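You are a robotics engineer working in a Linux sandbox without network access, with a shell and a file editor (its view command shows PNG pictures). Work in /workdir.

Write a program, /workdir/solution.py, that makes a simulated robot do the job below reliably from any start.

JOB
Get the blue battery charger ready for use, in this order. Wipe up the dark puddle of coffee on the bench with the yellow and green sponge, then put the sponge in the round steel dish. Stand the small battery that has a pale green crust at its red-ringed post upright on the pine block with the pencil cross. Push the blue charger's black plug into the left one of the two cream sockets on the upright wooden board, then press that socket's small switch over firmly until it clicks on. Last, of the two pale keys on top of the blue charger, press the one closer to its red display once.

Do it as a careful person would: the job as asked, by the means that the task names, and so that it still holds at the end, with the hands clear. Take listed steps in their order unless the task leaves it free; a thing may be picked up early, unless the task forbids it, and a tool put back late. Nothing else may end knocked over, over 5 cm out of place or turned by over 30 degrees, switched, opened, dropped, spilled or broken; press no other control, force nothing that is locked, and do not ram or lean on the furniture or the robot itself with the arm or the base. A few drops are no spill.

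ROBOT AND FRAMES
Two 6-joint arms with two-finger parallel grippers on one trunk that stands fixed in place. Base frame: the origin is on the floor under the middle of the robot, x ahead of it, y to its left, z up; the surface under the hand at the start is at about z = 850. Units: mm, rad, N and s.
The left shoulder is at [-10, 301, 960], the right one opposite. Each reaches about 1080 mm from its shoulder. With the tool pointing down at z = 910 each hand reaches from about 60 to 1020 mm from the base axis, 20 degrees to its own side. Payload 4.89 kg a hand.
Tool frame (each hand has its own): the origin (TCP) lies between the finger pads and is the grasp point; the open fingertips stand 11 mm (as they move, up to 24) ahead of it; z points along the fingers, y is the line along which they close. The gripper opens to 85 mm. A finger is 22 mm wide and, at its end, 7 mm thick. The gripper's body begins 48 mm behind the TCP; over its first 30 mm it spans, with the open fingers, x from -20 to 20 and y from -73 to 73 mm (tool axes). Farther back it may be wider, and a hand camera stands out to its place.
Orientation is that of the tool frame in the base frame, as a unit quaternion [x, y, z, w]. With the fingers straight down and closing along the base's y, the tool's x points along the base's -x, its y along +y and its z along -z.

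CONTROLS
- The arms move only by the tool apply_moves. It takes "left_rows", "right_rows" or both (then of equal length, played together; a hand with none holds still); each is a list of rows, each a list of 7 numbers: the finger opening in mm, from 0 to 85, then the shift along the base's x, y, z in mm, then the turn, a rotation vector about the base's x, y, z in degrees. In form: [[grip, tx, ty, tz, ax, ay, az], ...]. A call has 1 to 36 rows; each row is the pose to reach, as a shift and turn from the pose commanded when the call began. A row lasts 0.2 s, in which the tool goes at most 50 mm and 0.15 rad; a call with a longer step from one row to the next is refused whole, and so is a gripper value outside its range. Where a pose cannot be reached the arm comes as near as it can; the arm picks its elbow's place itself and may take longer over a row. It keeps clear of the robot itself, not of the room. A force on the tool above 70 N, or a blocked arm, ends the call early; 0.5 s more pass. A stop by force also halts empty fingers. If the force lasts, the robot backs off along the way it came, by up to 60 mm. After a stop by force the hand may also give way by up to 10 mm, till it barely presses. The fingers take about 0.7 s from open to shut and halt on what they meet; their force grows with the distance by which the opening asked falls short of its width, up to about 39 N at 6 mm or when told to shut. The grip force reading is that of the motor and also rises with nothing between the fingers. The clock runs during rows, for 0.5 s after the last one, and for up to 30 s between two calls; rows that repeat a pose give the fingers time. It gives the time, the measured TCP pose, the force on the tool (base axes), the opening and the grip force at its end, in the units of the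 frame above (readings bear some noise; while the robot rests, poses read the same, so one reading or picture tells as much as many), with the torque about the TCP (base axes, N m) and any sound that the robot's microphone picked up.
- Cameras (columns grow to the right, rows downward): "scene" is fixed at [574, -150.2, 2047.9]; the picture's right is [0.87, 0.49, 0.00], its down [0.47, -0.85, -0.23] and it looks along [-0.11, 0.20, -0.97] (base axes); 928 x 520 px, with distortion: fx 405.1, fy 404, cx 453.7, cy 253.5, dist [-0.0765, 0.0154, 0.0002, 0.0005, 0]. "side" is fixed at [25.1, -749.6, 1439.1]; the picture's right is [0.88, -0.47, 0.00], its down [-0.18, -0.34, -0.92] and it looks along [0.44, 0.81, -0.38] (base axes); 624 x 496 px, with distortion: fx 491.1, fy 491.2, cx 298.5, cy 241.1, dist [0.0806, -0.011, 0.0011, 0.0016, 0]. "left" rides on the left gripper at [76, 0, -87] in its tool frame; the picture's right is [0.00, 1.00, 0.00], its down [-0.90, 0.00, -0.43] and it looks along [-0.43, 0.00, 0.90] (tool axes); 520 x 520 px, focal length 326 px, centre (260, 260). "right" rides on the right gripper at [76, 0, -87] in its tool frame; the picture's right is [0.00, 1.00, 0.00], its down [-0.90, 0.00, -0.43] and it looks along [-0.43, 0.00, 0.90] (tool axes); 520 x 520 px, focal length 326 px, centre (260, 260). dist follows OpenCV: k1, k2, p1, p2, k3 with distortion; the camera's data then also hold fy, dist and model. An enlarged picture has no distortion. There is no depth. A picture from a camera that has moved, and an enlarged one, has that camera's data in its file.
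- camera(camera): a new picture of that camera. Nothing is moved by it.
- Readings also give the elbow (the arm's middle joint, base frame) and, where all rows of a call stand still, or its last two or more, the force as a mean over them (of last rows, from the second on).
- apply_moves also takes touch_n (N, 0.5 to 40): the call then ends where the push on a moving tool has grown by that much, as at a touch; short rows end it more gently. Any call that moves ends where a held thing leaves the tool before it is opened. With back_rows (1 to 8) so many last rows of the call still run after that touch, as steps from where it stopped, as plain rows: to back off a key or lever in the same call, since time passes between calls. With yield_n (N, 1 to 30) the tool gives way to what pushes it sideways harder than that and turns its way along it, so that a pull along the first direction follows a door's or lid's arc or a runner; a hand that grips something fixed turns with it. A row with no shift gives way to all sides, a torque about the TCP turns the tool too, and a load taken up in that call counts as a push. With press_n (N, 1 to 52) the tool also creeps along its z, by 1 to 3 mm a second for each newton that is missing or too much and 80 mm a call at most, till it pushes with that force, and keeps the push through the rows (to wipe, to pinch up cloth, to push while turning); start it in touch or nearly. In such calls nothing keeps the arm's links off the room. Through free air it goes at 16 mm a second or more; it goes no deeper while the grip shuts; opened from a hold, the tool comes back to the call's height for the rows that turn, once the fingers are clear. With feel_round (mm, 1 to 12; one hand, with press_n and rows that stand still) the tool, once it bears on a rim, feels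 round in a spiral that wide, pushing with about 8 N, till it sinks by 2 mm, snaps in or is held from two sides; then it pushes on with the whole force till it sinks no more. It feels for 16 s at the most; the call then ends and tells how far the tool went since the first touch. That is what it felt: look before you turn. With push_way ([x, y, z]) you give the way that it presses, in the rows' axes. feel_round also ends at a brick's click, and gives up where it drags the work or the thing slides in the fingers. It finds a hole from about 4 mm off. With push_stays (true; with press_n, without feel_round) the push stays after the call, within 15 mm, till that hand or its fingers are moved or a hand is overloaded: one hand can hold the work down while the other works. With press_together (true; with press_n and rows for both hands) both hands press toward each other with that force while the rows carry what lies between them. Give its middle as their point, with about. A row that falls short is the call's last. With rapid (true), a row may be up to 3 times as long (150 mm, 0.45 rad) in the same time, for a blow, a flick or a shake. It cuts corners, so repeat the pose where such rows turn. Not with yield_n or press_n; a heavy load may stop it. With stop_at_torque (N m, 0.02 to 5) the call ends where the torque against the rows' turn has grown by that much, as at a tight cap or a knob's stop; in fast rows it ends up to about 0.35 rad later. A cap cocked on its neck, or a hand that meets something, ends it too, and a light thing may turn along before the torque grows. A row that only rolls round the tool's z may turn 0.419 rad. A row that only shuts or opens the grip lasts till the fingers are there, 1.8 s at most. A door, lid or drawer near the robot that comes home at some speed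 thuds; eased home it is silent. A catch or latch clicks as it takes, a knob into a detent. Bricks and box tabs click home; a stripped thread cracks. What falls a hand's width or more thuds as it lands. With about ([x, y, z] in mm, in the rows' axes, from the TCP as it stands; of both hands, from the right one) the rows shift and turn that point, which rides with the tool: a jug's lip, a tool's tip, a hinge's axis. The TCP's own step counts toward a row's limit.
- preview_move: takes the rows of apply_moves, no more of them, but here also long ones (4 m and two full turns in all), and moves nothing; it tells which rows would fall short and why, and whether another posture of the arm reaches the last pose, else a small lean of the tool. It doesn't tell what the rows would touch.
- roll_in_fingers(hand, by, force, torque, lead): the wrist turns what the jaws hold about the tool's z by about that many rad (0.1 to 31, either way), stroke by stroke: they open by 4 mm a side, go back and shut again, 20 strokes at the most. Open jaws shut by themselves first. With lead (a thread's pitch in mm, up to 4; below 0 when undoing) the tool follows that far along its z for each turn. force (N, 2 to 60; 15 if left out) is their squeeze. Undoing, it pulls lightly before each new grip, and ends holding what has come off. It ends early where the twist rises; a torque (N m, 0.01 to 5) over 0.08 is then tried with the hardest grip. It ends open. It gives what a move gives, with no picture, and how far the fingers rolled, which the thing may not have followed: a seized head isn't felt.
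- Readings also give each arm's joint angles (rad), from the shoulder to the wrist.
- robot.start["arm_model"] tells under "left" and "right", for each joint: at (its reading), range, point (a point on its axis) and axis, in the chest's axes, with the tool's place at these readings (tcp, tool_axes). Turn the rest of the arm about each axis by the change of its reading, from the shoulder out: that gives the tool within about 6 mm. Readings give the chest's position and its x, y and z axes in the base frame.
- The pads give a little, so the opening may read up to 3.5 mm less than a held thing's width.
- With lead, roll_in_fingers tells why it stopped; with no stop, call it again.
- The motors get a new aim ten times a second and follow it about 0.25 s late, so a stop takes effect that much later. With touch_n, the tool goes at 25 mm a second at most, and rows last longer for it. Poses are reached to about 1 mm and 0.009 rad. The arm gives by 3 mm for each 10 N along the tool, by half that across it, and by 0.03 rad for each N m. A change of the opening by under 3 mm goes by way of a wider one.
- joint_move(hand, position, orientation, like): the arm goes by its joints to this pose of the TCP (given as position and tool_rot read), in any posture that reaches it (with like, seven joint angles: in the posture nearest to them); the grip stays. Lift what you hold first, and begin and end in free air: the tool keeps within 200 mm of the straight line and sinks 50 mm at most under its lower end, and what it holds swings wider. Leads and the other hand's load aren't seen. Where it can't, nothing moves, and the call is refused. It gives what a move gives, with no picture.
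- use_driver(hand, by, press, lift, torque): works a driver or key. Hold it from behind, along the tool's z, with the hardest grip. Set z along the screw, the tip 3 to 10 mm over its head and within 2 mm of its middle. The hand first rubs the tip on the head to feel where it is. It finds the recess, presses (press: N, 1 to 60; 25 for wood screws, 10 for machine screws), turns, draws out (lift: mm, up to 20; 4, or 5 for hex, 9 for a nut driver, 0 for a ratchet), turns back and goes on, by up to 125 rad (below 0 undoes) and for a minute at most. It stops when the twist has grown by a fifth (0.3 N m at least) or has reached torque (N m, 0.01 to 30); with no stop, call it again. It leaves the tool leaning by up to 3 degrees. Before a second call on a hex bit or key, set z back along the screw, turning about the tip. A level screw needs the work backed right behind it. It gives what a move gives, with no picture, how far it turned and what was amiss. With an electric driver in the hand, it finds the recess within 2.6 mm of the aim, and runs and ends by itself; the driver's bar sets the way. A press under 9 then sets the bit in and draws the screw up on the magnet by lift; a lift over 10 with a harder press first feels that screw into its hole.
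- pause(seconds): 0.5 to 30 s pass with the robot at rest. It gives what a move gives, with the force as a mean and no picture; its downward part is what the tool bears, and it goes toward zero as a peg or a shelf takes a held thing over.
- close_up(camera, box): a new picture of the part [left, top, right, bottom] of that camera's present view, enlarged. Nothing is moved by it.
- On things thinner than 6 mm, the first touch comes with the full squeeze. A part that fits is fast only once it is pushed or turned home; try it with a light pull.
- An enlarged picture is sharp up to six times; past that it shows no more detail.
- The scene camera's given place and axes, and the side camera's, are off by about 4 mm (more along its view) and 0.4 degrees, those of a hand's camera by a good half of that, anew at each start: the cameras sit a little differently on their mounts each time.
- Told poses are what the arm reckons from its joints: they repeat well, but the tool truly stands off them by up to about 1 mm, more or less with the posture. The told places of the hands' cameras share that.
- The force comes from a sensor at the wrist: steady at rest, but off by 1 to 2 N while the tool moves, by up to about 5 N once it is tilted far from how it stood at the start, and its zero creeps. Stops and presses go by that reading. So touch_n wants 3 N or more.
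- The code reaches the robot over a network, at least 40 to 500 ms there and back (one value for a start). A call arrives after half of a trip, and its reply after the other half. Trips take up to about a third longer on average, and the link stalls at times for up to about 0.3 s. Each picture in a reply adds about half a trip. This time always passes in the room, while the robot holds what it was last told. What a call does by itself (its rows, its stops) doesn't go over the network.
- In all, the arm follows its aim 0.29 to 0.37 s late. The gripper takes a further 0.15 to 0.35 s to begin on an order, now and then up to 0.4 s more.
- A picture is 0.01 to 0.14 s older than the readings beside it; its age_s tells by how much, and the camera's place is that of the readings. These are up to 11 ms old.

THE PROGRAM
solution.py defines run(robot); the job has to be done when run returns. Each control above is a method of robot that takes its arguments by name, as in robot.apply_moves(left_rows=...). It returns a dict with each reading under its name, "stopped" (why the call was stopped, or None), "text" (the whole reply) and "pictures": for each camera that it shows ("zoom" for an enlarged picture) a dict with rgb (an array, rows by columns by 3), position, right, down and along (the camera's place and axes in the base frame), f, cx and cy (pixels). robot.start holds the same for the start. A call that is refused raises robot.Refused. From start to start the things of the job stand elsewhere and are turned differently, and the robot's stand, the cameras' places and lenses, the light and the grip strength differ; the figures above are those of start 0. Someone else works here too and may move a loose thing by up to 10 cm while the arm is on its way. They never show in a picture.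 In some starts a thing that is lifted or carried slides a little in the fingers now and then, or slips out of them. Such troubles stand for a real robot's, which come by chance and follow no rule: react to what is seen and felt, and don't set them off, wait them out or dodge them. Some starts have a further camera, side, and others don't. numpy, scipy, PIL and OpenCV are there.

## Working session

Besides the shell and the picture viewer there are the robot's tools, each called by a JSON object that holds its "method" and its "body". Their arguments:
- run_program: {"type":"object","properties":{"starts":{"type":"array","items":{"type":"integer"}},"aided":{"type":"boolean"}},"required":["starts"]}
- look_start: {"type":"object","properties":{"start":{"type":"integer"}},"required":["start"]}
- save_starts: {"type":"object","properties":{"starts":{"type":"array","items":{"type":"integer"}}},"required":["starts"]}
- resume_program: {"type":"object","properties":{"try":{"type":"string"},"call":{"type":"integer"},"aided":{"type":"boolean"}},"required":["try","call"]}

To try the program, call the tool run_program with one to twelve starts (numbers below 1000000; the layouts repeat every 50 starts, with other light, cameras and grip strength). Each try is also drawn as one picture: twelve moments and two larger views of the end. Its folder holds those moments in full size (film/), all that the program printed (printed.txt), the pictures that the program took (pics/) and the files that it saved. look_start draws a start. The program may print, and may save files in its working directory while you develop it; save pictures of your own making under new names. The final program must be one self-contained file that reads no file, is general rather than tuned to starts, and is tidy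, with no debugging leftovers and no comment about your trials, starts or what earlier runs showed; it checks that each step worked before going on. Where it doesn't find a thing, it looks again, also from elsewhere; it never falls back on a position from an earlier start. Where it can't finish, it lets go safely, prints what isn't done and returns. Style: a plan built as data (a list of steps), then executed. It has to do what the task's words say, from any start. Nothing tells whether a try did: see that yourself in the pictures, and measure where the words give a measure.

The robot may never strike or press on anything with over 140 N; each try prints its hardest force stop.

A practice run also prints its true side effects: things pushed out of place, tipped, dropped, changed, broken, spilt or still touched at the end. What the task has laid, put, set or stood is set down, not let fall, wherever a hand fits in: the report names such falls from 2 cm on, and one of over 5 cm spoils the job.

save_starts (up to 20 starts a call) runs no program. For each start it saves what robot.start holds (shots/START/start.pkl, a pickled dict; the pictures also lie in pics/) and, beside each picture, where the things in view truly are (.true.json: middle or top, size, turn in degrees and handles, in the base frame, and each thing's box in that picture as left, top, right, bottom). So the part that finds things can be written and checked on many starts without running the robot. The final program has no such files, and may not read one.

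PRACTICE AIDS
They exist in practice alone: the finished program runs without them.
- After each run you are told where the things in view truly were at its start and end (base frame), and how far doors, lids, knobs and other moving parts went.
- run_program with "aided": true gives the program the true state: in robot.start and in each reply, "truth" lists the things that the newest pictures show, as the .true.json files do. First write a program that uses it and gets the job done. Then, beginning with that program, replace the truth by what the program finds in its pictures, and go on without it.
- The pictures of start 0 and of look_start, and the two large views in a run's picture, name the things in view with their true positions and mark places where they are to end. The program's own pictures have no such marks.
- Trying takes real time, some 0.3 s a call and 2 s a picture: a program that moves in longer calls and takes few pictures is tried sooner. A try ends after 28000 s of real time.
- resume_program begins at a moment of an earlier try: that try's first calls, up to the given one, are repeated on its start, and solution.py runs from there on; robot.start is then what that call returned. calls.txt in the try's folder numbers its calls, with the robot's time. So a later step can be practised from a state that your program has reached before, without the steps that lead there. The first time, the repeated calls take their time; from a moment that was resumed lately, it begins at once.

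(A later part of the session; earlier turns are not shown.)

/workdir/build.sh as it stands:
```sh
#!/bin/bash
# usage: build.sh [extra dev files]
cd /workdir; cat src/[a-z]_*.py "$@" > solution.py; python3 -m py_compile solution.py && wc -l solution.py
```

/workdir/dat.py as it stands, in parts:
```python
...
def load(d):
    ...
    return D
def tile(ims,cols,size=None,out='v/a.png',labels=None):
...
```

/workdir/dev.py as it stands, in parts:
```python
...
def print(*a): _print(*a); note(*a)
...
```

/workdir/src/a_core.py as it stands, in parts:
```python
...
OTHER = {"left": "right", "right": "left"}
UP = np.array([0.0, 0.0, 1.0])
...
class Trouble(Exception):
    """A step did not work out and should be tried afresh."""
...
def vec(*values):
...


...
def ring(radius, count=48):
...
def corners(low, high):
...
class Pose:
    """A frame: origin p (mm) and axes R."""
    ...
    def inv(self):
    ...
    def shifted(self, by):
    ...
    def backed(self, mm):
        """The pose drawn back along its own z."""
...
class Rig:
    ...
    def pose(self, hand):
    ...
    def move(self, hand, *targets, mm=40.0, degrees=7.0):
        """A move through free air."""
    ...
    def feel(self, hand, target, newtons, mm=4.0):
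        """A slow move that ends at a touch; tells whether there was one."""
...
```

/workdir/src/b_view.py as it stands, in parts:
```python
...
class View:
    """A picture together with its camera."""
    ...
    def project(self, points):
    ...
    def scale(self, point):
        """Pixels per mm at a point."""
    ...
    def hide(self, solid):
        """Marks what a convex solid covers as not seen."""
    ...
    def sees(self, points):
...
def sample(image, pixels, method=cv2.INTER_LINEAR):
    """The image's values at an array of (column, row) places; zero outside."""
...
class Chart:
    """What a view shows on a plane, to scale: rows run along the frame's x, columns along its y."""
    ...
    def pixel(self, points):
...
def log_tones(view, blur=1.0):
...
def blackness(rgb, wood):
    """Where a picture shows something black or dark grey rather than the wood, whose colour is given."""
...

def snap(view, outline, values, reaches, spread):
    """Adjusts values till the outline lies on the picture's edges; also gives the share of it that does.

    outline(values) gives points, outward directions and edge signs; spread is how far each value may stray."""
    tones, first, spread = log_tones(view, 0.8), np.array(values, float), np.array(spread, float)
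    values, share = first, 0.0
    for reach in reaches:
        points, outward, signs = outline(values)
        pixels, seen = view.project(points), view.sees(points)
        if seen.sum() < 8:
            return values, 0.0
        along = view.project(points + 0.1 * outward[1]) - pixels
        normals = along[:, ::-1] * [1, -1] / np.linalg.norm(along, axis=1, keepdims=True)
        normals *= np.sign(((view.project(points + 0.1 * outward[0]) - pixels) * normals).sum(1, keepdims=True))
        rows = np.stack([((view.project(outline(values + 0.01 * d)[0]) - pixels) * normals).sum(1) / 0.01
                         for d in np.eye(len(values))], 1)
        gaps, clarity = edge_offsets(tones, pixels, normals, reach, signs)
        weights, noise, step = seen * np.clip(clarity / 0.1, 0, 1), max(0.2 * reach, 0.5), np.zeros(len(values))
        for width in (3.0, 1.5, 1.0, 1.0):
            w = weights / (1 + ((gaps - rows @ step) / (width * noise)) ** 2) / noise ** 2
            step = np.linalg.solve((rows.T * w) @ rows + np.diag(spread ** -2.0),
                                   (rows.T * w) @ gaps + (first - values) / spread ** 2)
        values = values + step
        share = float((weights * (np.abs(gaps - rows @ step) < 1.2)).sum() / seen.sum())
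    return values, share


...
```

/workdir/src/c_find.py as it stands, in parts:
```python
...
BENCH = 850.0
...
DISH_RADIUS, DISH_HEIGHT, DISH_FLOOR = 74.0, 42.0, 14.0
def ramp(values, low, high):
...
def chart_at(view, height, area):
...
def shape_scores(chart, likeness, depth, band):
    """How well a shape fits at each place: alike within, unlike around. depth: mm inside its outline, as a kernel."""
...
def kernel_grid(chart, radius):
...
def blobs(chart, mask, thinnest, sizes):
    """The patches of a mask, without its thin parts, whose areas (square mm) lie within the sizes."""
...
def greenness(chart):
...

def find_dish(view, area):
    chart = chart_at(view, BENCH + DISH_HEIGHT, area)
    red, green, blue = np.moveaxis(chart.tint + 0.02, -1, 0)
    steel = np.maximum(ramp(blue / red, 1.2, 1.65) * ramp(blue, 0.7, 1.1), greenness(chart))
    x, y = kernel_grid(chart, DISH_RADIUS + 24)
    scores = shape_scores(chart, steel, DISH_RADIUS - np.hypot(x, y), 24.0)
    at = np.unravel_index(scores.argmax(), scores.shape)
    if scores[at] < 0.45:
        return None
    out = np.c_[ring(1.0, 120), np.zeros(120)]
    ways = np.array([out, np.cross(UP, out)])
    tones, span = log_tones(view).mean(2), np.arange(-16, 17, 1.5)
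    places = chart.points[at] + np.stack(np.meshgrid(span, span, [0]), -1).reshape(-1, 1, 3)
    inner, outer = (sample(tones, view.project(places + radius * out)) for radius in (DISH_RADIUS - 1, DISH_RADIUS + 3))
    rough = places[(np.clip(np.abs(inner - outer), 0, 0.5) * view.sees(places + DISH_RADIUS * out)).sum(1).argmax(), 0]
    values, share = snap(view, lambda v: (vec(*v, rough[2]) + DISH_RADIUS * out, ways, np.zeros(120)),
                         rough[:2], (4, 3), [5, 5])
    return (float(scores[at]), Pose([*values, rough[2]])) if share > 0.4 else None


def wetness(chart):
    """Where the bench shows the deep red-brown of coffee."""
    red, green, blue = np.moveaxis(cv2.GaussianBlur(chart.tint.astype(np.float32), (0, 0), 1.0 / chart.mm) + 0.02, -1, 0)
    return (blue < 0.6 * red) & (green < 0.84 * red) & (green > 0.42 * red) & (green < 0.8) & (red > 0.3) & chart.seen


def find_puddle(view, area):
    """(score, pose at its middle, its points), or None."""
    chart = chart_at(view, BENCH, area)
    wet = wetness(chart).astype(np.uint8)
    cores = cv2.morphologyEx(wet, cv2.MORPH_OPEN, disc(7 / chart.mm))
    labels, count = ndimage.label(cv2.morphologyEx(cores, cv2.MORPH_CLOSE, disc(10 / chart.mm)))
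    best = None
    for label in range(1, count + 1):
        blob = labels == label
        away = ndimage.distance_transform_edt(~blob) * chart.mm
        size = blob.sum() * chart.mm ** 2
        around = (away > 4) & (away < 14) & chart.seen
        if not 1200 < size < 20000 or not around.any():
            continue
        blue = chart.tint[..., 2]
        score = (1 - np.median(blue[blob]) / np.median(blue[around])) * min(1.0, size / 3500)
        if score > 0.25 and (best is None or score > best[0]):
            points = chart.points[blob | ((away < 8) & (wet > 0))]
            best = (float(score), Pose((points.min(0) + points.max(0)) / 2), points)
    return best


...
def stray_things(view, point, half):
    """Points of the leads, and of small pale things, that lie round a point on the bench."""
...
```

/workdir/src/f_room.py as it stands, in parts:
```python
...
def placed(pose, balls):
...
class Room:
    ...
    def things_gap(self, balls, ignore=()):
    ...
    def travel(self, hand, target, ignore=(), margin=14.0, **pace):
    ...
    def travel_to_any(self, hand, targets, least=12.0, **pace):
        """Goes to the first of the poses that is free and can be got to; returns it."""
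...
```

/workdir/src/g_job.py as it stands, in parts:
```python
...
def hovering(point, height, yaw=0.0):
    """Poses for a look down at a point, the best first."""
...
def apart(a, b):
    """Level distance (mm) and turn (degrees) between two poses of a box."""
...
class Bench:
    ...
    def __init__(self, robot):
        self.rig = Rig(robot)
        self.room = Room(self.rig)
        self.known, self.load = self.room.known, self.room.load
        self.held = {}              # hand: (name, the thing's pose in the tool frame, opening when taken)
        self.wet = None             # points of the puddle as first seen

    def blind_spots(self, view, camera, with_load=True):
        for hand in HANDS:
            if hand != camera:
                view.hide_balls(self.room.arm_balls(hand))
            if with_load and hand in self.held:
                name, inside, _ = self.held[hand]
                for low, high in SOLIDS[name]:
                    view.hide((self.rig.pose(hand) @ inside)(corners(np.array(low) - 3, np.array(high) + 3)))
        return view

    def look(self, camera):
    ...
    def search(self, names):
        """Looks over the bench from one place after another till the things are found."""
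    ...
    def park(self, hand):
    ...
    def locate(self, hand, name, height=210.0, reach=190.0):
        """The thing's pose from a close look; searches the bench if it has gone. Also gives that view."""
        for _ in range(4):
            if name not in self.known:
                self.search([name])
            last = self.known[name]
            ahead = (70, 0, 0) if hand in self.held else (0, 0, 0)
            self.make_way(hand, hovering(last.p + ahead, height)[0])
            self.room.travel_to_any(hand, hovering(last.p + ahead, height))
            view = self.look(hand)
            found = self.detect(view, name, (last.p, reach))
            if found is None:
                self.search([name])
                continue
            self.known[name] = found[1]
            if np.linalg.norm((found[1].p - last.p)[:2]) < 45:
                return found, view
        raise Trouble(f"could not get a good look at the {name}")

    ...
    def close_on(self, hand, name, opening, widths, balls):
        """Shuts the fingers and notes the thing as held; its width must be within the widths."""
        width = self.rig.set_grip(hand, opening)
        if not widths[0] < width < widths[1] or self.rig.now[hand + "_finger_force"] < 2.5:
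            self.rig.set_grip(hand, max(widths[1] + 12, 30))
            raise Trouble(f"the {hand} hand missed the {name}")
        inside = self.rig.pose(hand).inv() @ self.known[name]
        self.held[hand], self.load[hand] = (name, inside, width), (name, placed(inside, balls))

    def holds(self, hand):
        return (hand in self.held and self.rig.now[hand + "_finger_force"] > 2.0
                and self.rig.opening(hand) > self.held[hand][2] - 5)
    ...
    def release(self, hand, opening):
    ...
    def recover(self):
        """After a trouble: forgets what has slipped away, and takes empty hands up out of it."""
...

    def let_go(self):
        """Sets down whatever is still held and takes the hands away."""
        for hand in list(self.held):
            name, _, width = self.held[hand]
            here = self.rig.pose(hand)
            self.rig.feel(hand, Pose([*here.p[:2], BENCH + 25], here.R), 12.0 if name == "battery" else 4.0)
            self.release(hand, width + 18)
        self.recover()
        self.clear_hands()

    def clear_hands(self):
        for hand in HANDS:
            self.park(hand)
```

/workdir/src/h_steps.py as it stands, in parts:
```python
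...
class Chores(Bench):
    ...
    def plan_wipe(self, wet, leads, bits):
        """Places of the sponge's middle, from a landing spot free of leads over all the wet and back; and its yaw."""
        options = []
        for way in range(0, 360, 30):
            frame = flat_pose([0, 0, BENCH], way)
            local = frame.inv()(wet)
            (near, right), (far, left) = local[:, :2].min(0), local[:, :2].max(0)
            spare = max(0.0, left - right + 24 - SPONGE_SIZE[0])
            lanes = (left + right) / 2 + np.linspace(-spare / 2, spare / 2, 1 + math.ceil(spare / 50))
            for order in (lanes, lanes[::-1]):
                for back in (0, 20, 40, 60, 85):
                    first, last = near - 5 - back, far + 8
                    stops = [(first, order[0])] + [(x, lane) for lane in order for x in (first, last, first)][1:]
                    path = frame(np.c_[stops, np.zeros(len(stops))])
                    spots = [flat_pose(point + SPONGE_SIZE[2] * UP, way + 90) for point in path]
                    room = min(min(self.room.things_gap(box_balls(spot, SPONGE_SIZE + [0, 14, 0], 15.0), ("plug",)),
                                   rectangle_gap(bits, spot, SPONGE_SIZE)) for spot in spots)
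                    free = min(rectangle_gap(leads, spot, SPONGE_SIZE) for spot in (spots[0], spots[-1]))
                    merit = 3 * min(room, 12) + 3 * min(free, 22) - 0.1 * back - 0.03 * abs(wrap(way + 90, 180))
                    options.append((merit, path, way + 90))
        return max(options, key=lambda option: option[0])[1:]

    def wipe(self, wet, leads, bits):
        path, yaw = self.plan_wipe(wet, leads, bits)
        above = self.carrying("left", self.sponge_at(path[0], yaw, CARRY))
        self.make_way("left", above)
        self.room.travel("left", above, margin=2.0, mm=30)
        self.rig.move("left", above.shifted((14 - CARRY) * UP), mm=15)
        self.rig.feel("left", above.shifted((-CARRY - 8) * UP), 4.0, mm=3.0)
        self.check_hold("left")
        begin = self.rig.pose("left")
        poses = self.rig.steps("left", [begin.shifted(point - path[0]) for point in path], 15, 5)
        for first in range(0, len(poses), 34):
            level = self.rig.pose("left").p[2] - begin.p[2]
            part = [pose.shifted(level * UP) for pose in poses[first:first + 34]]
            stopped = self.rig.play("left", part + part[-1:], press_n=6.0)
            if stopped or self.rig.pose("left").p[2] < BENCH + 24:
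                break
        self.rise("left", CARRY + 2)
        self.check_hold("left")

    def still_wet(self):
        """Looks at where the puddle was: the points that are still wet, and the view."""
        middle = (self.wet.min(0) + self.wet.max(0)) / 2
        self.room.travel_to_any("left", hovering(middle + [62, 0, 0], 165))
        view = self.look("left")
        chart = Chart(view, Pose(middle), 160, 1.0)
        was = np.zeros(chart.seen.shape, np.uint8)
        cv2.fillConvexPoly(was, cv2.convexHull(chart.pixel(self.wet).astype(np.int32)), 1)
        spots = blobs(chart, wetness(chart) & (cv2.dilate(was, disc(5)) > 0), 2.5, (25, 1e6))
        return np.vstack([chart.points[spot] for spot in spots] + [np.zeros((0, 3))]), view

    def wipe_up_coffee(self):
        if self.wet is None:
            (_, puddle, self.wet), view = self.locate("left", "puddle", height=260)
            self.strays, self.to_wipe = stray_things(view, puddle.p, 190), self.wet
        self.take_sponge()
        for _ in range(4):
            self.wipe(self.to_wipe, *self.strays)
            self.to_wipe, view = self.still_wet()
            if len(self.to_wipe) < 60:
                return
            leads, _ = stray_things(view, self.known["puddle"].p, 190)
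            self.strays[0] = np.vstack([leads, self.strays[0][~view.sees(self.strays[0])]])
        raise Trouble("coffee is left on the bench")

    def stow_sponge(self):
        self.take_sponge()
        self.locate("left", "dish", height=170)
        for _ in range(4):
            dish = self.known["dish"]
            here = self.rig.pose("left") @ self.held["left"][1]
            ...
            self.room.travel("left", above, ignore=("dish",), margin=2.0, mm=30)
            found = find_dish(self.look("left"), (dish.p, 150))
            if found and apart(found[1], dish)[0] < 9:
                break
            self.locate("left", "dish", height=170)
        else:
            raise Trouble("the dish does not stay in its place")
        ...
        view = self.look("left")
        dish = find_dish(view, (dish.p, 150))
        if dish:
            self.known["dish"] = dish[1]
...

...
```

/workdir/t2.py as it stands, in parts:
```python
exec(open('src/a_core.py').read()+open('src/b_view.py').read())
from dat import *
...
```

```bash
cd /workdir && cat > pics.py <<'E'
# usage: pics.py RUN cols size (call numbers | regex of who)
import sys,re
from dat import *
D=load('runs/'+sys.argv[1]); ks=[k for k in D if isinstance(k,int)]
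sel=[]
for a in sys.argv[4:]: sel+=[int(a)] if a.isdigit() else [k for k in ks if re.search(a,D[k]['who'])]
tile([D[k]['rgb'] for k in sel],int(sys.argv[2]),int(sys.argv[3]),labels=[f"{k} {D[k]['cam']}" for k in sel]); print(sel)
E
head -42 runs/006_start8/log.txt | cut -c1-210; python3 - <<'E'
from dat import *
ims=[];L=[]
for s in (3,5,8,2):
    D=load(f'runs/006_start{s}'); ks=[k for k in D if isinstance(k,int)]
    w=[k for k in ks if 'still_wet' in D[k]['who']]; d=[k for k in ks if 'stow' in D[k]['who']]
    print(s,w,d[:3])
    for k in [w[0],w[-1],d[0],d[1]]: ims.append(D[k]['rgb']); L.append(f'{s}:{k}')
tile(ims,8,240,labels=L)
E
```

```text
   # STATE look_round call 0 t 0.0
1 t3.2 l [379.3, 330.0, 1300.5] F[-0.1, 0.0, 0.1] o85.1/0.1  move < travel < search < look_round  
2 pic left picture < look < search < look_round
3 t7.8 r [379.9, -170.2, 1300.3] F[-0.2, -0.4, -0.6] o85.1/0.0  move < travel < search < look_round  
4 pic right picture < look < search < look_round
5 pic right picture < look < look_round
   # {'charger': [833.0, 359.0, 942.0], 'puddle': [509.0, 196.0, 850.0], 'sponge': [391.0, 221.0, 881.0], 'dish': [316.0, 525.0, 892.0], 'block': [332.0, 59.0, 885.0], 'sockets': [636.0, -202.0, 986.0], 'batter
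   # STATE wipe_up_coffee call 5 t 7.8
6 t14.8 l [509.2, 196.8, 1110.1] F[-0.1, 0.0, 0.1] o85.1/0.0  move < travel_to_any < locate < wipe_up_coffee  
7 pic left picture < look < locate < wipe_up_coffee
8 t17.2 l [391.8, 221.1, 1090.2] F[0.0, -0.2, 0.0] o85.1/0.0  move < travel_to_any < locate < reach_round < take_sponge < wipe_up_co  
9 pic left picture < look < locate < reach_round < take_sponge < wipe_up_coffee
10 t22.6 l [391.2, 220.7, 966.3] F[-0.5, -0.2, 0.4] o85.1/0.1  move < travel < reach_round < take_sponge < wipe_up_coffee  
11 pic left picture < look < reach_round < take_sponge < wipe_up_coffee
12 t25.5 l [391.2, 220.7, 966.4] F[-0.3, -0.2, 0.2] o85.1/0.1  set_grip < reach_round < take_sponge < wipe_up_coffee  
13 t26.9 l [389.8, 220.0, 916.8] F[-0.4, -0.6, 0.5] o85.1/0.0  move < reach_round < take_sponge < wipe_up_coffee  
14 t29.7 l [391.2, 221.2, 880.2] F[-0.1, 0.1, 0.2] o85.1/0.2 {'touch_n': 7.0} feel < reach_round < take_sponge < wipe_up_coffee  
15 t31.7 l [391.7, 220.9, 882.3] F[-0.2, 0.0, 4.3] o45.9/7.2  set_grip < close_on < take_sponge < wipe_up_coffee  
16 t33.0 l [391.0, 220.7, 929.2] F[0.0, 0.0, -0.4] o45.5/5.6  move < rise < take_sponge < wipe_up_coffee  
17 t36.5 l [595.9, 163.0, 931.4] F[-0.6, -0.1, -0.5] o45.5/5.5  move < travel < wipe < wipe_up_coffee  
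18 t38.5 l [596.3, 162.8, 896.2] F[-0.2, -0.1, 0.1] o45.5/5.7  move < wipe < wipe_up_coffee  
19 t40.8 l [596.2, 162.4, 884.8] F[0.0, 0.0, 1.7] o45.9/7.0 {'touch_n': 4.0} feel < wipe < wipe_up_coffee STOP stopped in row 8 (left hand): the force on the tool changed by as much as was asked; the commanded 
20 t48.6 l [516.4, 186.7, 880.0] F[3.3, -1.7, 5.9] o45.9/6.7 {'press_n': 6.0} wipe < wipe_up_coffee  
21 t53.0 l [584.3, 146.9, 879.0] F[-4.0, 2.1, 5.6] o45.9/7.4 {'press_n': 6.0} wipe < wipe_up_coffee  
22 t55.0 l [585.2, 146.2, 928.3] F[-0.3, 0.0, -0.4] o45.5/5.5  move < rise < wipe < wipe_up_coffee  
23 t58.1 l [571.3, 196.1, 1014.4] F[-0.1, -0.1, -0.4] o45.5/5.9  move < travel_to_any < still_wet < wipe_up_coffee  
24 pic left picture < look < still_wet < wipe_up_coffee
   # STATE stow_sponge call 24 t 58.1
25 t61.8 l [385.6, 524.5, 1062.8] F[-0.3, 0.0, -0.6] o45.5/6.2  move < travel_to_any < locate < stow_sponge  
26 pic left picture < look < locate < stow_sponge
27 t64.4 l [316.5, 523.6, 932.9] F[-0.4, 0.0, -0.2] o45.5/5.8  move < travel < stow_sponge  
28 pic left picture < look < stow_sponge
29 t66.8 l [385.4, 525.2, 1061.8] F[-0.4, 0.0, -0.5] o45.5/6.2  move < travel_to_any < locate < stow_sponge  
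30 pic left picture < look < locate < stow_sponge
31 t69.4 l [316.8, 524.2, 933.6] F[-0.3, -0.1, -0.3] o45.5/5.6  move < travel < stow_sponge  
32 pic left picture < look < stow_sponge
33 t71.8 l [386.2, 524.9, 1062.1] F[-0.1, 0.0, -0.4] o45.5/4.6  move < travel_to_any < locate < stow_sponge  
34 pic left picture < look < locate < stow_sponge
35 t74.5 l [316.1, 524.4, 933.0] F[-0.1, 0.0, -0.3] o45.5/5.8  move < travel < stow_sponge  
36 pic left picture < look < stow_sponge
37 t76.9 l [385.9, 524.2, 1061.7] F[-0.4, -0.1, -0.1] o45.5/5.5  move < travel_to_any < locate < stow_sponge  
38 pic left picture < look < locate < stow_sponge
3 [24] [26, 28, 30]
5 [24] [26, 28, 30]
8 [24] [26, 28, 30]
2 [25] [27, 29, 31]
```

View /workdir/v/a.png

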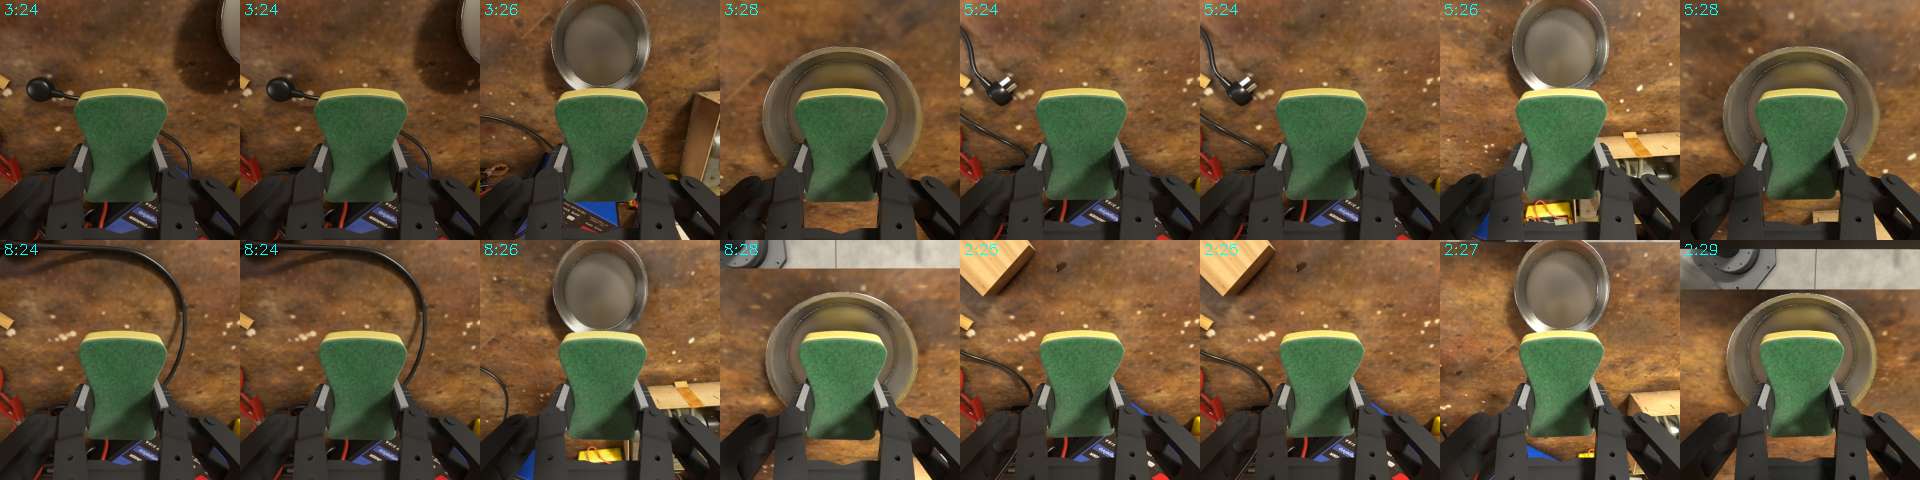

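```bash
cd /workdir && python3 - <<'E'
s=open('src/c_find.py').read()
a=s.index('def find_dish'); b=s.index('def wetness')
s=s[:a]+'''def fit_rim(view, near):
    """The dish's rim, by its edge alone, within a finger's width of a point: (share seen, pose), or None."""
    out = np.c_[ring(1.0, 120), np.zeros(120)]
    ways = np.array([out, np.cross(UP, out)])
    tones, span = log_tones(view), np.arange(-16, 17, 1.5)
    places = near + np.stack(np.meshgrid(span, span, [0]), -1).reshape(-1, 1, 3)
    inner, outer = (sample(tones, view.project(places + radius * out)) for radius in (DISH_RADIUS - 1, DISH_RADIUS + 3))
    contrast = np.minimum(np.abs(inner - outer).mean(-1), 0.4) * view.sees(places + DISH_RADIUS * out)
    rough = places[contrast.sum(1).argmax(), 0]
    reach = max(4.0, 2.5 * view.scale(rough))
    values, share = snap(view, lambda v: (vec(*v, rough[2]) + DISH_RADIUS * out, ways, np.zeros(120)),
                         rough[:2], (reach, 0.7 * reach), [5, 5], max(1.2, 0.9 * view.scale(rough)))
    return (share, Pose([*values, rough[2]])) if share > 0.45 else None


def find_dish(view, area):
    chart = chart_at(view, BENCH + DISH_HEIGHT, area)
    red, green, blue = np.moveaxis(chart.tint + 0.02, -1, 0)
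    steel = np.maximum(ramp(blue / red, 1.2, 1.65) * ramp(blue, 0.7, 1.1), greenness(chart))
    x, y = kernel_grid(chart, DISH_RADIUS + 24)
    scores = shape_scores(chart, steel, DISH_RADIUS - np.hypot(x, y), 24.0)
    at = np.unravel_index(scores.argmax(), scores.shape)
    rim = fit_rim(view, chart.points[at]) if scores[at] > 0.4 else None
    return rim and (float(scores[at]), rim[1])


'''+s[b:]
open('src/c_find.py','w').write(s)
s=open('src/b_view.py').read()
s=s.replace("def snap(view, outline, values, reaches, spread):","def snap(view, outline, values, reaches, spread, tolerance=1.2):").replace("(np.abs(gaps - rows @ step) < 1.2)","(np.abs(gaps - rows @ step) < tolerance)")
open('src/b_view.py','w').write(s)
s=open('src/h_steps.py').read()
s=s.replace('''            found = find_dish(self.look("left"), (dish.p, 150))
            if found and apart(found[1], dish)[0] < 9:
''','''            rim = fit_rim(self.look("left"), dish.p)
            if rim and apart(rim[1], dish)[0] < 9:
''').replace('''        dish = find_dish(view, (dish.p, 150))
''','''        dish = fit_rim(view, dish.p) or find_dish(view, (dish.p, 150))
''').replace('''        self.locate("left", "dish", height=170)
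        for _ in range(4):''','''        for _ in range(4):''')
open('src/h_steps.py','w').write(s)
s=open('src/g_job.py').read()
s=s.replace("corners(np.array(low) - 3, np.array(high) + 3)","corners(np.array(low) - 5, np.array(high) + 5)")
s=s.replace('''        self.held[hand], self.load[hand] = (name, inside, width), (name, placed(inside, balls))
''','''        self.held[hand], self.load[hand] = (name, inside, width), (name, placed(inside, balls))
        if OTHER[hand] not in self.held:
            self.taken_from[name] = self.known[name]
''')
s=s.replace('''        self.wet = None  ''','''        self.taken_from = {}
        self.wet = None  ''')
a=s.index('    def let_go'); b=s.index('    def clear_hands')
s=s[:a]+'''    def let_go(self):
        """Sets down whatever is still held, where it was taken from, and takes the hands away."""
        self.recover()
        if len(self.held) == 2:
            self.release("left", 32.0)
            self.recover()
        for hand in list(self.held):
            name, inside, width = self.held[hand]
            try:
                self.park(OTHER[hand])
                self.room.travel(hand, (self.taken_from[name] @ inside.inv()).shifted(45 * UP), margin=4.0, mm=20)
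            except Trouble:
                print(f"The {name} is set down where the hand is.")
            here = self.rig.pose(hand)
            self.rig.feel(hand, Pose([*here.p[:2], BENCH + 20], here.R), 12.0 if name == "battery" else 4.0)
            self.release(hand, width + 28)
            self.rig.move(hand, self.rig.pose(hand).backed(90), mm=20)
        self.clear_hands()

'''+s[b:]
open('src/g_job.py','w').write(s)
E
cat > lib.py <<'E'
import glob,time,pickle
exec(''.join(open(f).read() for f in sorted(glob.glob('/workdir/src/*.py'))))
from dat import load,tile,S
def V(p): return View(p,p['err'])
def ks(D,pat):
    import re
    return [k for k in D if isinstance(k,int) and re.search(pat,D[k]['who'])]
def TR(p): return {t['name']:t for t in p['truth']}
def tool(p,h): return Pose(*p['tool'][h][:2])
E
python3 - <<'E'
exec(open('lib.py').read())
for s in (3,5,8,2):
    D=load(f'runs/006_start{s}'); k=ks(D,'stow')[1]; v=V(D[k]); d=np.array(TR(D[k])['steel parts dish']['centre']); d[2]=892
    v.hide(tool(D[k],'left')(corners((-50,-35,-5),(50,35,36))))
    o=[]
    for off in((0,0),(6,-5),(40,0),(0,-60),(-50,30),(25,20),(70,70)):
        r=fit_rim(v,d+[*off,0]); o.append(r and (round(r[0],2),(r[1].p-d)[:2].round(1).tolist()))
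    print(s,o)
D=load('runs/006_start2'); a,b=ks(D,'locate < wipe')[0],ks(D,'still_wet')[0]
f=find_puddle(V(D[a]),(vec(509,149,850),150)); C=[Chart(V(D[k]),Pose(f[1].p),90,.5) for k in(a,b)]
tile([C[0].rgb,wetness(C[0])*255,C[1].rgb,wetness(C[1])*255],4)
E
sed -n 18,24p runs/006_start2/log.txt | cut -c1-200; python3 t9.py | cut -d'|' -f4
```

```text
3 [(0.75, [1.1, 0.2]), (0.74, [1.1, 0.2]), None, None, None, None, None]
5 [(0.95, [0.5, 0.0]), (0.97, [0.5, 0.0]), None, None, None, (0.49, [9.7, 3.7]), None]
8 [(1.0, [-0.7, 1.0]), (1.0, [-0.7, 1.0]), None, None, None, None, None]
2 [(0.98, [-0.4, -1.1]), (0.98, [-0.4, -1.1]), None, None, None, None, None]
15 t37.9 l [384.2, 163.9, 881.0] F[0.1, 0.3, 0.2] o85.1/0.0 {'touch_n': 7.0} feel < reach_round < take_sponge < wipe_up_coffee  
16 t40.6 l [385.3, 164.0, 882.7] F[-0.4, 0.5, 5.0] o44.9/7.5  set_grip < close_on < take_sponge < wipe_up_coffee  
17 t42.2 l [384.0, 164.0, 929.6] F[-0.4, -0.5, -0.3] o44.6/5.6  move < rise < take_sponge < wipe_up_coffee  
18 t46.1 l [545.5, 98.6, 931.5] F[-0.3, -0.2, -0.5] o44.6/5.4  move < travel < wipe < wipe_up_coffee  
19 t48.3 l [545.1, 98.6, 896.7] F[0.0, -0.5, -0.2] o44.6/5.4  move < wipe < wipe_up_coffee  
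20 t50.9 l [545.9, 98.5, 886.0] F[-0.2, 0.2, 1.6] o45.2/5.8 {'touch_n': 4.0} feel < wipe < wipe_up_coffee STOP stopped in row 8 (left hand): the force on the tool changed by as much as was asked; the 
21 t58.9 l [492.2, 177.4, 880.3] F[-1.6, 2.3, 6.0] o43.6/8.2 {'press_n': 6.0} wipe < wipe_up_coffee  
 dis 0.68/0.9/0 0.44/430.7/0 0.59/2.2/0 c:0.86/1.2/0 
 dis 0.69/3.4/0 NONE 0.63/4.0/0 c:0.83/2.7/0 
 dis 0.88/4.3/0 NONE 0.85/8.4/0 c:0.89/3.6/0 
 dis 0.80/2.5/0 0.45/480.4/0 0.57/4.3/0 c:0.83/3.4/0 
 dis 0.66/0.9/0 0.53/299.6/0 NONE c:NONE 
 dis 0.79/2.2/0 0.89/0.5/0 0.83/12.3/0 c:0.88/3.3/0 
 dis 0.91/3.2/0 NONE NONE c:0.89/1.3/0 
 dis 0.78/4.7/0 0.72/1.3/0 0.69/7.3/0 c:0.89/2.3/0 
 dis 0.91/1.0/0 0.53/325.2/0 0.53/5.3/0 c:0.89/2.2/0 
 dis 0.91/1.1/0 NONE 0.58/7.1/0 c:0.91/0.2/0 
```

View /workdir/v/a.png

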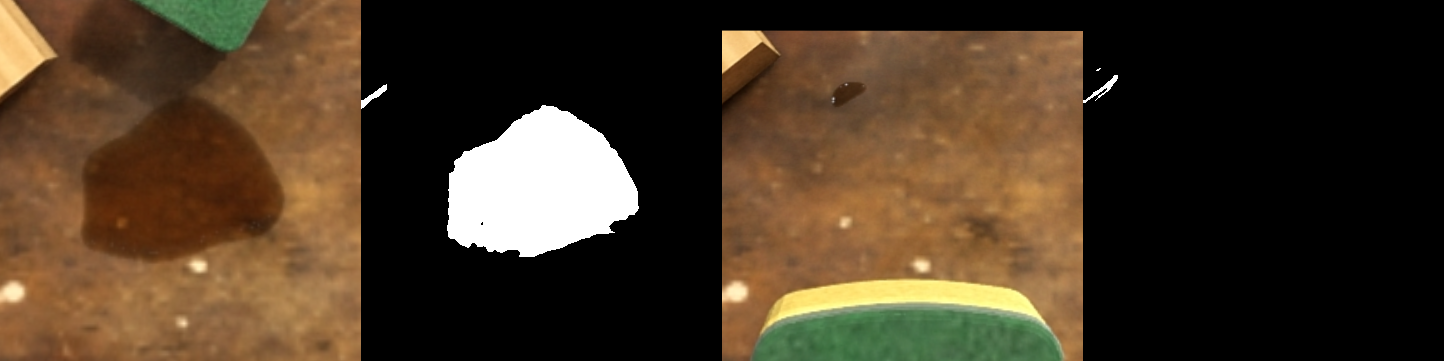

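```bash
cd /workdir && python3 - <<'E'
s=open('src/c_find.py').read()
s=s.replace('''def find_puddle(''','''def beads(chart):
    """Where small drops of coffee show: much darker and redder than the bench just around them."""
    rgb = cv2.GaussianBlur(chart.rgb, (0, 0), 0.7 / chart.mm)
    around = cv2.medianBlur(rgb.astype(np.uint8), 2 * int(16 / chart.mm) + 1)
    red, green, blue = np.moveaxis((rgb + 2) / (around + 2.0), -1, 0)
    on_wood = (np.abs(np.log(around[..., 1] / chart.wood[1] + 0.01)) < 0.6) & (around[..., 0] > 1.2 * around[..., 1])
    return (green < 0.66) & (blue < 0.76 * red) & (green < 0.92 * red) & (red > 0.35) & on_wood & chart.seen


def find_puddle(''')
open('src/c_find.py','w').write(s)
E
python3 - <<'E'
exec(open('lib.py').read())
ims=[]
for s in (2,3,5,8):
    D=load(f'runs/006_start{s}'); a,b=ks(D,'locate < wipe')[0],ks(D,'still_wet')[0]
    f=find_puddle(V(D[a]),(vec(509,170,850),150)); C=[Chart(V(D[k]),Pose(f[1].p),(110,140),1.) for k in(a,b)]
    for c in C:
        m=c.rgb.copy(); m[beads(c)]=(0,255,255); ims.append(m)
    print(s,[int(x.sum()) for x in blobs(C[1],beads(C[1]),2.5,(10,1e6))])
tile(ims,4,300)
E
```

```text
2 [78, 49]
3 []
5 []
8 [14, 25, 217, 263]
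```

View /workdir/v/a.png

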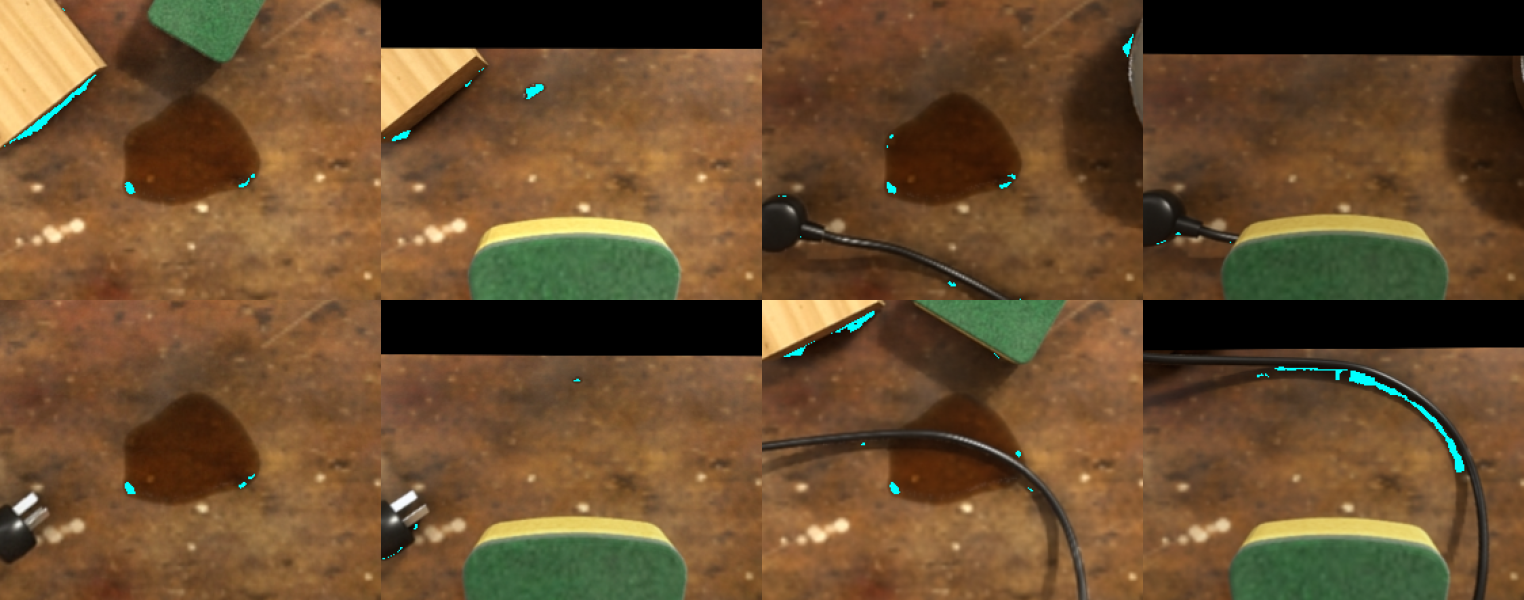

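```bash
cd /workdir && python3 - <<'E'
s=open('src/h_steps.py').read()
s=s.replace('''                    first, last = near - 5 - back, far + 8
                    stops = [(first, order[0])] + [(x, lane) for lane in order for x in (first, last, first)][1:]
''','''                    first = near - 5 - back
                    stops = [(x, lane) for lane in order for x in (first, far - 16, near - 5)]
                    stops += [(x, lane) for lane in order[::-1] for x in (near - 5, far + 8, near - 5)][1:] + stops[:1]
''').replace("for point in path], 15, 5)","for point in path], 13, 5)")
a=s.index('    def still_wet'); b=s.index('    def wipe_up_coffee')
s=s[:a]+'''    def still_wet(self):
        """Looks over the wiped part of the bench: the points that are still wet, and the leads seen there."""
        middle, wet, leads = (self.wet.min(0) + self.wet.max(0)) / 2, [np.zeros((0, 3))], []
        for offset in (-48, 48):
            self.room.travel_to_any("left", hovering(middle + [62 + offset, 0, 0], 165))
            view = self.look("left")
            chart = Chart(view, Pose(middle), 170, 1.0)
            was = np.zeros(chart.seen.shape, np.uint8)
            cv2.fillConvexPoly(was, cv2.convexHull(chart.pixel(self.wet).astype(np.int32)), 1)
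            black = sum(blobs(chart, blackness(chart.rgb, chart.wood), 2.5, (150, 1e6)), np.zeros_like(was))
            from_puddle, from_leads = (ndimage.distance_transform_edt(mask == 0) for mask in (was, black))
            marks = (wetness(chart) & (from_puddle < 4)) | (beads(chart) & (from_puddle < 55) & (from_leads > 15))
            for spot in blobs(chart, marks & (np.abs(chart.points[..., 0] - middle[0] - offset) < 55), 2.5, (20, 1e6)):
                if self.room.things_gap(np.array([[*chart.points[spot].mean(0)[:2], BENCH + 15, 0]])) > 18:
                    wet.append(chart.points[spot])
            leads.append(stray_things(view, middle, 190)[0])
        return np.vstack(wet), np.vstack(leads)

'''+s[b:]
a=s.index('        for _ in range(4):\n            self.wipe(self.to_wipe'); b=s.index('    def stow_sponge')
s=s[:a]+'''        for drops in (30, 60, 120, 200):
            self.wipe(self.to_wipe, *self.strays)
            wet, self.strays[0] = self.still_wet()
            if len(wet) < drops:
                return
            self.to_wipe = wet
        raise Trouble("coffee is left on the bench")

'''+s[b:]
open('src/h_steps.py','w').write(s)
E
./build.sh dev.py
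```

```text
1973 solution.py
```

{"method": "run_program", "body": {"starts": [3,5,2], "aided": true}}

```text
start 3: the program ran to its end; ended at 250 s after 90 calls; force stops 0; side effects: none; picture: runs/007_start3/film.png
truly, at the start (base frame, mm): sponge middle [284.0, 411.0, 866.0]; steel parts dish middle [448.0, 388.0, 871.0], turned 100.0 degrees; gate battery middle [495.0, -240.0, 897.0], turned -87.0 degrees; marked pine block middle [370.0, -23.0, 867.0], turned 0.0 degrees; blue charger plug middle [553.0, 86.0, 871.0], turned 165.0 degrees; inner bench outlet middle [648.0, -200.0, 1003.0], turned -90.0 degrees; inner bench outlet switch middle [625.0, -195.0, 1033.0], turned to 0.0 degrees (shut 0.0, open 48.0); rate key middle [781.0, 324.0, 940.0], slid to -0.0 (shut 0.0, open 2.0); blue charger mains cord middle [700.0, 186.0, 921.0]; outer bench outlet switch middle [625.0, -295.0, 1033.0], turned to 0.0 degrees (shut 0.0, open 48.0); start key middle [764.0, 303.0, 940.0], slid to -0.0 (shut 0.0, open 2.0); cartridge fuse middle [384.0, -120.0, 857.0], turned -80.0 degrees; cartridge fuse middle [384.0, -195.0, 857.0], turned -105.0 degrees
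truly, at the end (base frame, mm): sponge middle [454.0, 386.0, 880.0]; steel parts dish middle [448.0, 388.0, 871.0], turned 100.0 degrees; gate battery middle [496.0, -240.0, 897.0], turned -87.0 degrees; marked pine block middle [370.0, -23.0, 867.0], turned 0.0 degrees; blue charger plug middle [553.0, 86.0, 871.0], turned 165.0 degrees; inner bench outlet middle [648.0, -200.0, 1003.0], turned -90.0 degrees; inner bench outlet switch middle [625.0, -195.0, 1033.0], turned to 0.0 degrees (shut 0.0, open 48.0); rate key middle [781.0, 324.0, 940.0], slid to -0.0 (shut 0.0, open 2.0); spray bottle trigger middle [275.0, -623.0, 1075.0], turned to -0.0 degrees (shut 0.0, open 20.0); outer bench outlet switch middle [625.0, -295.0, 1033.0], turned to 0.0 degrees (shut 0.0, open 48.0); wire brush middle [400.0, -450.0, 870.0], turned -85.0 degrees; alarm battery middle [510.0, -450.0, 897.0], turned -98.0 degrees; degreaser spray middle [275.0, -660.0, 985.0], turned -90.0 degrees
truly, parts that move: inner bench outlet switch turns from 0 (shut) to 48 (open) degrees: 0 at the start, 0 to 0 on the way, 0 at the end; rate key slides from 0 (shut) to 2 (open) mm: -0 at the start, -0 to -0 on the way, -0 at the end; outer bench outlet switch turns from 0 (shut) to 48 (open) degrees: 0 at the start, 0 to 0 on the way, 0 at the end; start key slides from 0 (shut) to 2 (open) mm: -0 at the start, -0 to -0 on the way, -0 at the end; blue charger black clamp lever turns from 0 (shut) to 28 (open) degrees: -0 at the start, -0 to -0 on the way, -0 at the end; blue charger red clamp lever turns from 0 (shut) to 28 (open) degrees: -0 at the start, -0 to -0 on the way, -0 at the end; multimeter dial turns from 0 (shut) to 180 (open) degrees: 0 at the start, 0 to 0 on the way, 0 at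 the end; spray bottle trigger turns from 0 (shut) to 20 (open) degrees: -0 at the start, -0 to -0 on the way, -0 at the end
Trying to stand the battery on the block: the left hand fell short of its aim.
Trying to stand the battery on the block: the left hand fell short of its aim.
Trying to stand the battery on the block: the left hand fell short of its aim.
Trying to stand the battery on the block: the left hand fell short of its aim.
Trying to stand the battery on the block: the left hand fell short of its aim.
Trying to stand the battery on the block: the left hand fell short of its aim.
Not done: stand the battery on the block; push the plug into the left socket; switch the socket on; press the key nearer the display; take the hands clear.

start 5: the program ran to its end; ended at 172 s after 71 calls; force stops 0; side effects: none; picture: runs/007_start5/film.png
truly, at the start (base frame, mm): sponge middle [314.0, 263.0, 866.0]; steel parts dish middle [338.0, 556.0, 871.0], turned -62.0 degrees; gate battery middle [495.0, -240.0, 897.0], turned -87.0 degrees; marked pine block middle [301.0, 17.0, 867.0], turned -16.0 degrees; blue charger plug middle [552.0, 73.0, 869.0], turned -62.0 degrees; inner bench outlet middle [648.0, -200.0, 1003.0], turned -90.0 degrees; inner bench outlet switch middle [625.0, -195.0, 1033.0], turned to 0.0 degrees (shut 0.0, open 48.0); rate key middle [781.0, 324.0, 940.0], slid to -0.0 (shut 0.0, open 2.0); outer bench outlet switch middle [625.0, -295.0, 1033.0], turned to 0.0 degrees (shut 0.0, open 48.0); cartridge fuse middle [384.0, -120.0, 857.0], turned -80.0 degrees; cartridge fuse middle [384.0, -195.0, 857.0], turned -105.0 degrees
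truly, at the end (base frame, mm): sponge middle [342.0, 556.0, 880.0]; steel parts dish middle [338.0, 556.0, 871.0], turned -62.0 degrees; gate battery middle [497.0, -240.0, 897.0], turned -87.0 degrees; marked pine block middle [301.0, 17.0, 867.0], turned -16.0 degrees; blue charger plug middle [552.0, 73.0, 869.0], turned -62.0 degrees; inner bench outlet middle [648.0, -200.0, 1003.0], turned -90.0 degrees; inner bench outlet switch middle [625.0, -195.0, 1033.0], turned to 0.0 degrees (shut 0.0, open 48.0); rate key middle [781.0, 324.0, 940.0], slid to -0.0 (shut 0.0, open 2.0); spray bottle trigger middle [275.0, -623.0, 1075.0], turned to -0.0 degrees (shut 0.0, open 20.0); outer bench outlet switch middle [625.0, -295.0, 1033.0], turned to 0.0 degrees (shut 0.0, open 48.0); wire brush middle [400.0, -450.0, 870.0], turned -85.0 degrees; alarm battery middle [510.0, -450.0, 897.0], turned -98.0 degrees; degreaser spray middle [275.0, -660.0, 985.0], turned -90.0 degrees
truly, parts that move: inner bench outlet switch turns from 0 (shut) to 48 (open) degrees: 0 at the start, 0 to 0 on the way, 0 at the end; rate key slides from 0 (shut) to 2 (open) mm: -0 at the start, -0 to -0 on the way, -0 at the end; outer bench outlet switch turns from 0 (shut) to 48 (open) degrees: 0 at the start, 0 to 0 on the way, 0 at the end; start key slides from 0 (shut) to 2 (open) mm: -0 at the start, -0 to -0 on the way, -0 at the end; blue charger black clamp lever turns from 0 (shut) to 28 (open) degrees: -0 at the start, -0 to -0 on the way, -0 at the end; blue charger red clamp lever turns from 0 (shut) to 28 (open) degrees: -0 at the start, -0 to -0 on the way, -0 at the end; drill trigger slides from 0 (shut) to 7 (open) mm: -0 at the start, -0 to -0 on the way, -0 at the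 end; drill chuck turns from 0 (shut) to 360 (open) degrees: 0 at the start, 0 to 0 on the way, 0 at the end
Trying to stand the battery on the block: the right hand has no clear way.
Trying to stand the battery on the block: the right hand has no clear way.
Trying to stand the battery on the block: the right hand has no clear way.
Trying to stand the battery on the block: the right hand has no clear way.
Trying to stand the battery on the block: the right hand has no clear way.
Trying to stand the battery on the block: the right hand has no clear way.
Not done: stand the battery on the block; push the plug into the left socket; switch the socket on; press the key nearer the display; take the hands clear.

start 2: the program ran to its end; ended at 264 s after 100 calls; force stops 0; side effects: none; picture: runs/007_start2/film.png
truly, at the start (base frame, mm): sponge middle [388.0, 167.0, 866.0]; steel parts dish middle [297.0, 355.0, 871.0], turned -24.0 degrees; gate battery middle [510.0, -270.0, 897.0], turned -119.0 degrees; marked pine block middle [396.0, -12.0, 867.0], turned -141.0 degrees; blue charger plug middle [554.0, -91.0, 871.0], turned 135.0 degrees; inner bench outlet middle [648.0, -250.0, 1003.0], turned -90.0 degrees; inner bench outlet switch middle [625.0, -245.0, 1033.0], turned to 0.0 degrees (shut 0.0, open 48.0); rate key middle [781.0, 274.0, 940.0], slid to -0.0 (shut 0.0, open 2.0); outer bench outlet switch middle [625.0, -345.0, 1033.0], turned to 0.0 degrees (shut 0.0, open 48.0); cartridge fuse middle [384.0, -170.0, 857.0], turned -80.0 degrees; cartridge fuse middle [384.0, -245.0, 857.0], turned -105.0 degrees; wood chip middle [543.0, -45.0, 852.0], turned -120.0 degrees
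truly, at the end (base frame, mm): sponge middle [300.0, 352.0, 880.0]; steel parts dish middle [297.0, 355.0, 871.0], turned -24.0 degrees; gate battery middle [511.0, -271.0, 897.0], turned -118.0 degrees; marked pine block middle [392.0, -19.0, 867.0], turned -141.0 degrees; blue charger plug middle [554.0, -91.0, 871.0], turned 135.0 degrees; inner bench outlet middle [648.0, -250.0, 1003.0], turned -90.0 degrees; inner bench outlet switch middle [625.0, -245.0, 1033.0], turned to 0.0 degrees (shut 0.0, open 48.0); rate key middle [781.0, 274.0, 940.0], slid to -0.0 (shut 0.0, open 2.0); outer bench outlet switch middle [625.0, -345.0, 1033.0], turned to 0.0 degrees (shut 0.0, open 48.0); wire brush middle [400.0, -500.0, 870.0], turned -85.0 degrees; alarm battery middle [510.0, -500.0, 897.0], turned -98.0 degrees; degreaser spray middle [275.0, -710.0, 985.0], turned -90.0 degrees; cartridge fuse middle [384.0, -245.0, 857.0], turned -105.0 degrees
truly, parts that move: inner bench outlet switch turns from 0 (shut) to 48 (open) degrees: 0 at the start, 0 to 0 on the way, 0 at the end; rate key slides from 0 (shut) to 2 (open) mm: -0 at the start, -0 to -0 on the way, -0 at the end; outer bench outlet switch turns from 0 (shut) to 48 (open) degrees: 0 at the start, 0 to 0 on the way, 0 at the end; start key slides from 0 (shut) to 2 (open) mm: -0 at the start, -0 to -0 on the way, -0 at the end; blue charger black clamp lever turns from 0 (shut) to 28 (open) degrees: -0 at the start, -0 to -0 on the way, -0 at the end; blue charger red clamp lever turns from 0 (shut) to 28 (open) degrees: -0 at the start, -0 to -0 on the way, -0 at the end
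Trying to stand the battery on the block: the left hand fell short of its aim.
Trying to stand the battery on the block: the left hand fell short of its aim.
Trying to stand the battery on the block: the left hand fell short of its aim.
Trying to stand the battery on the block: the left hand fell short of its aim.
Trying to stand the battery on the block: the left hand fell short of its aim.
Trying to stand the battery on the block: the left hand fell short of its aim.
Not done: stand the battery on the block; push the plug into the left socket; switch the socket on; press the key nearer the display; take the hands clear.
```

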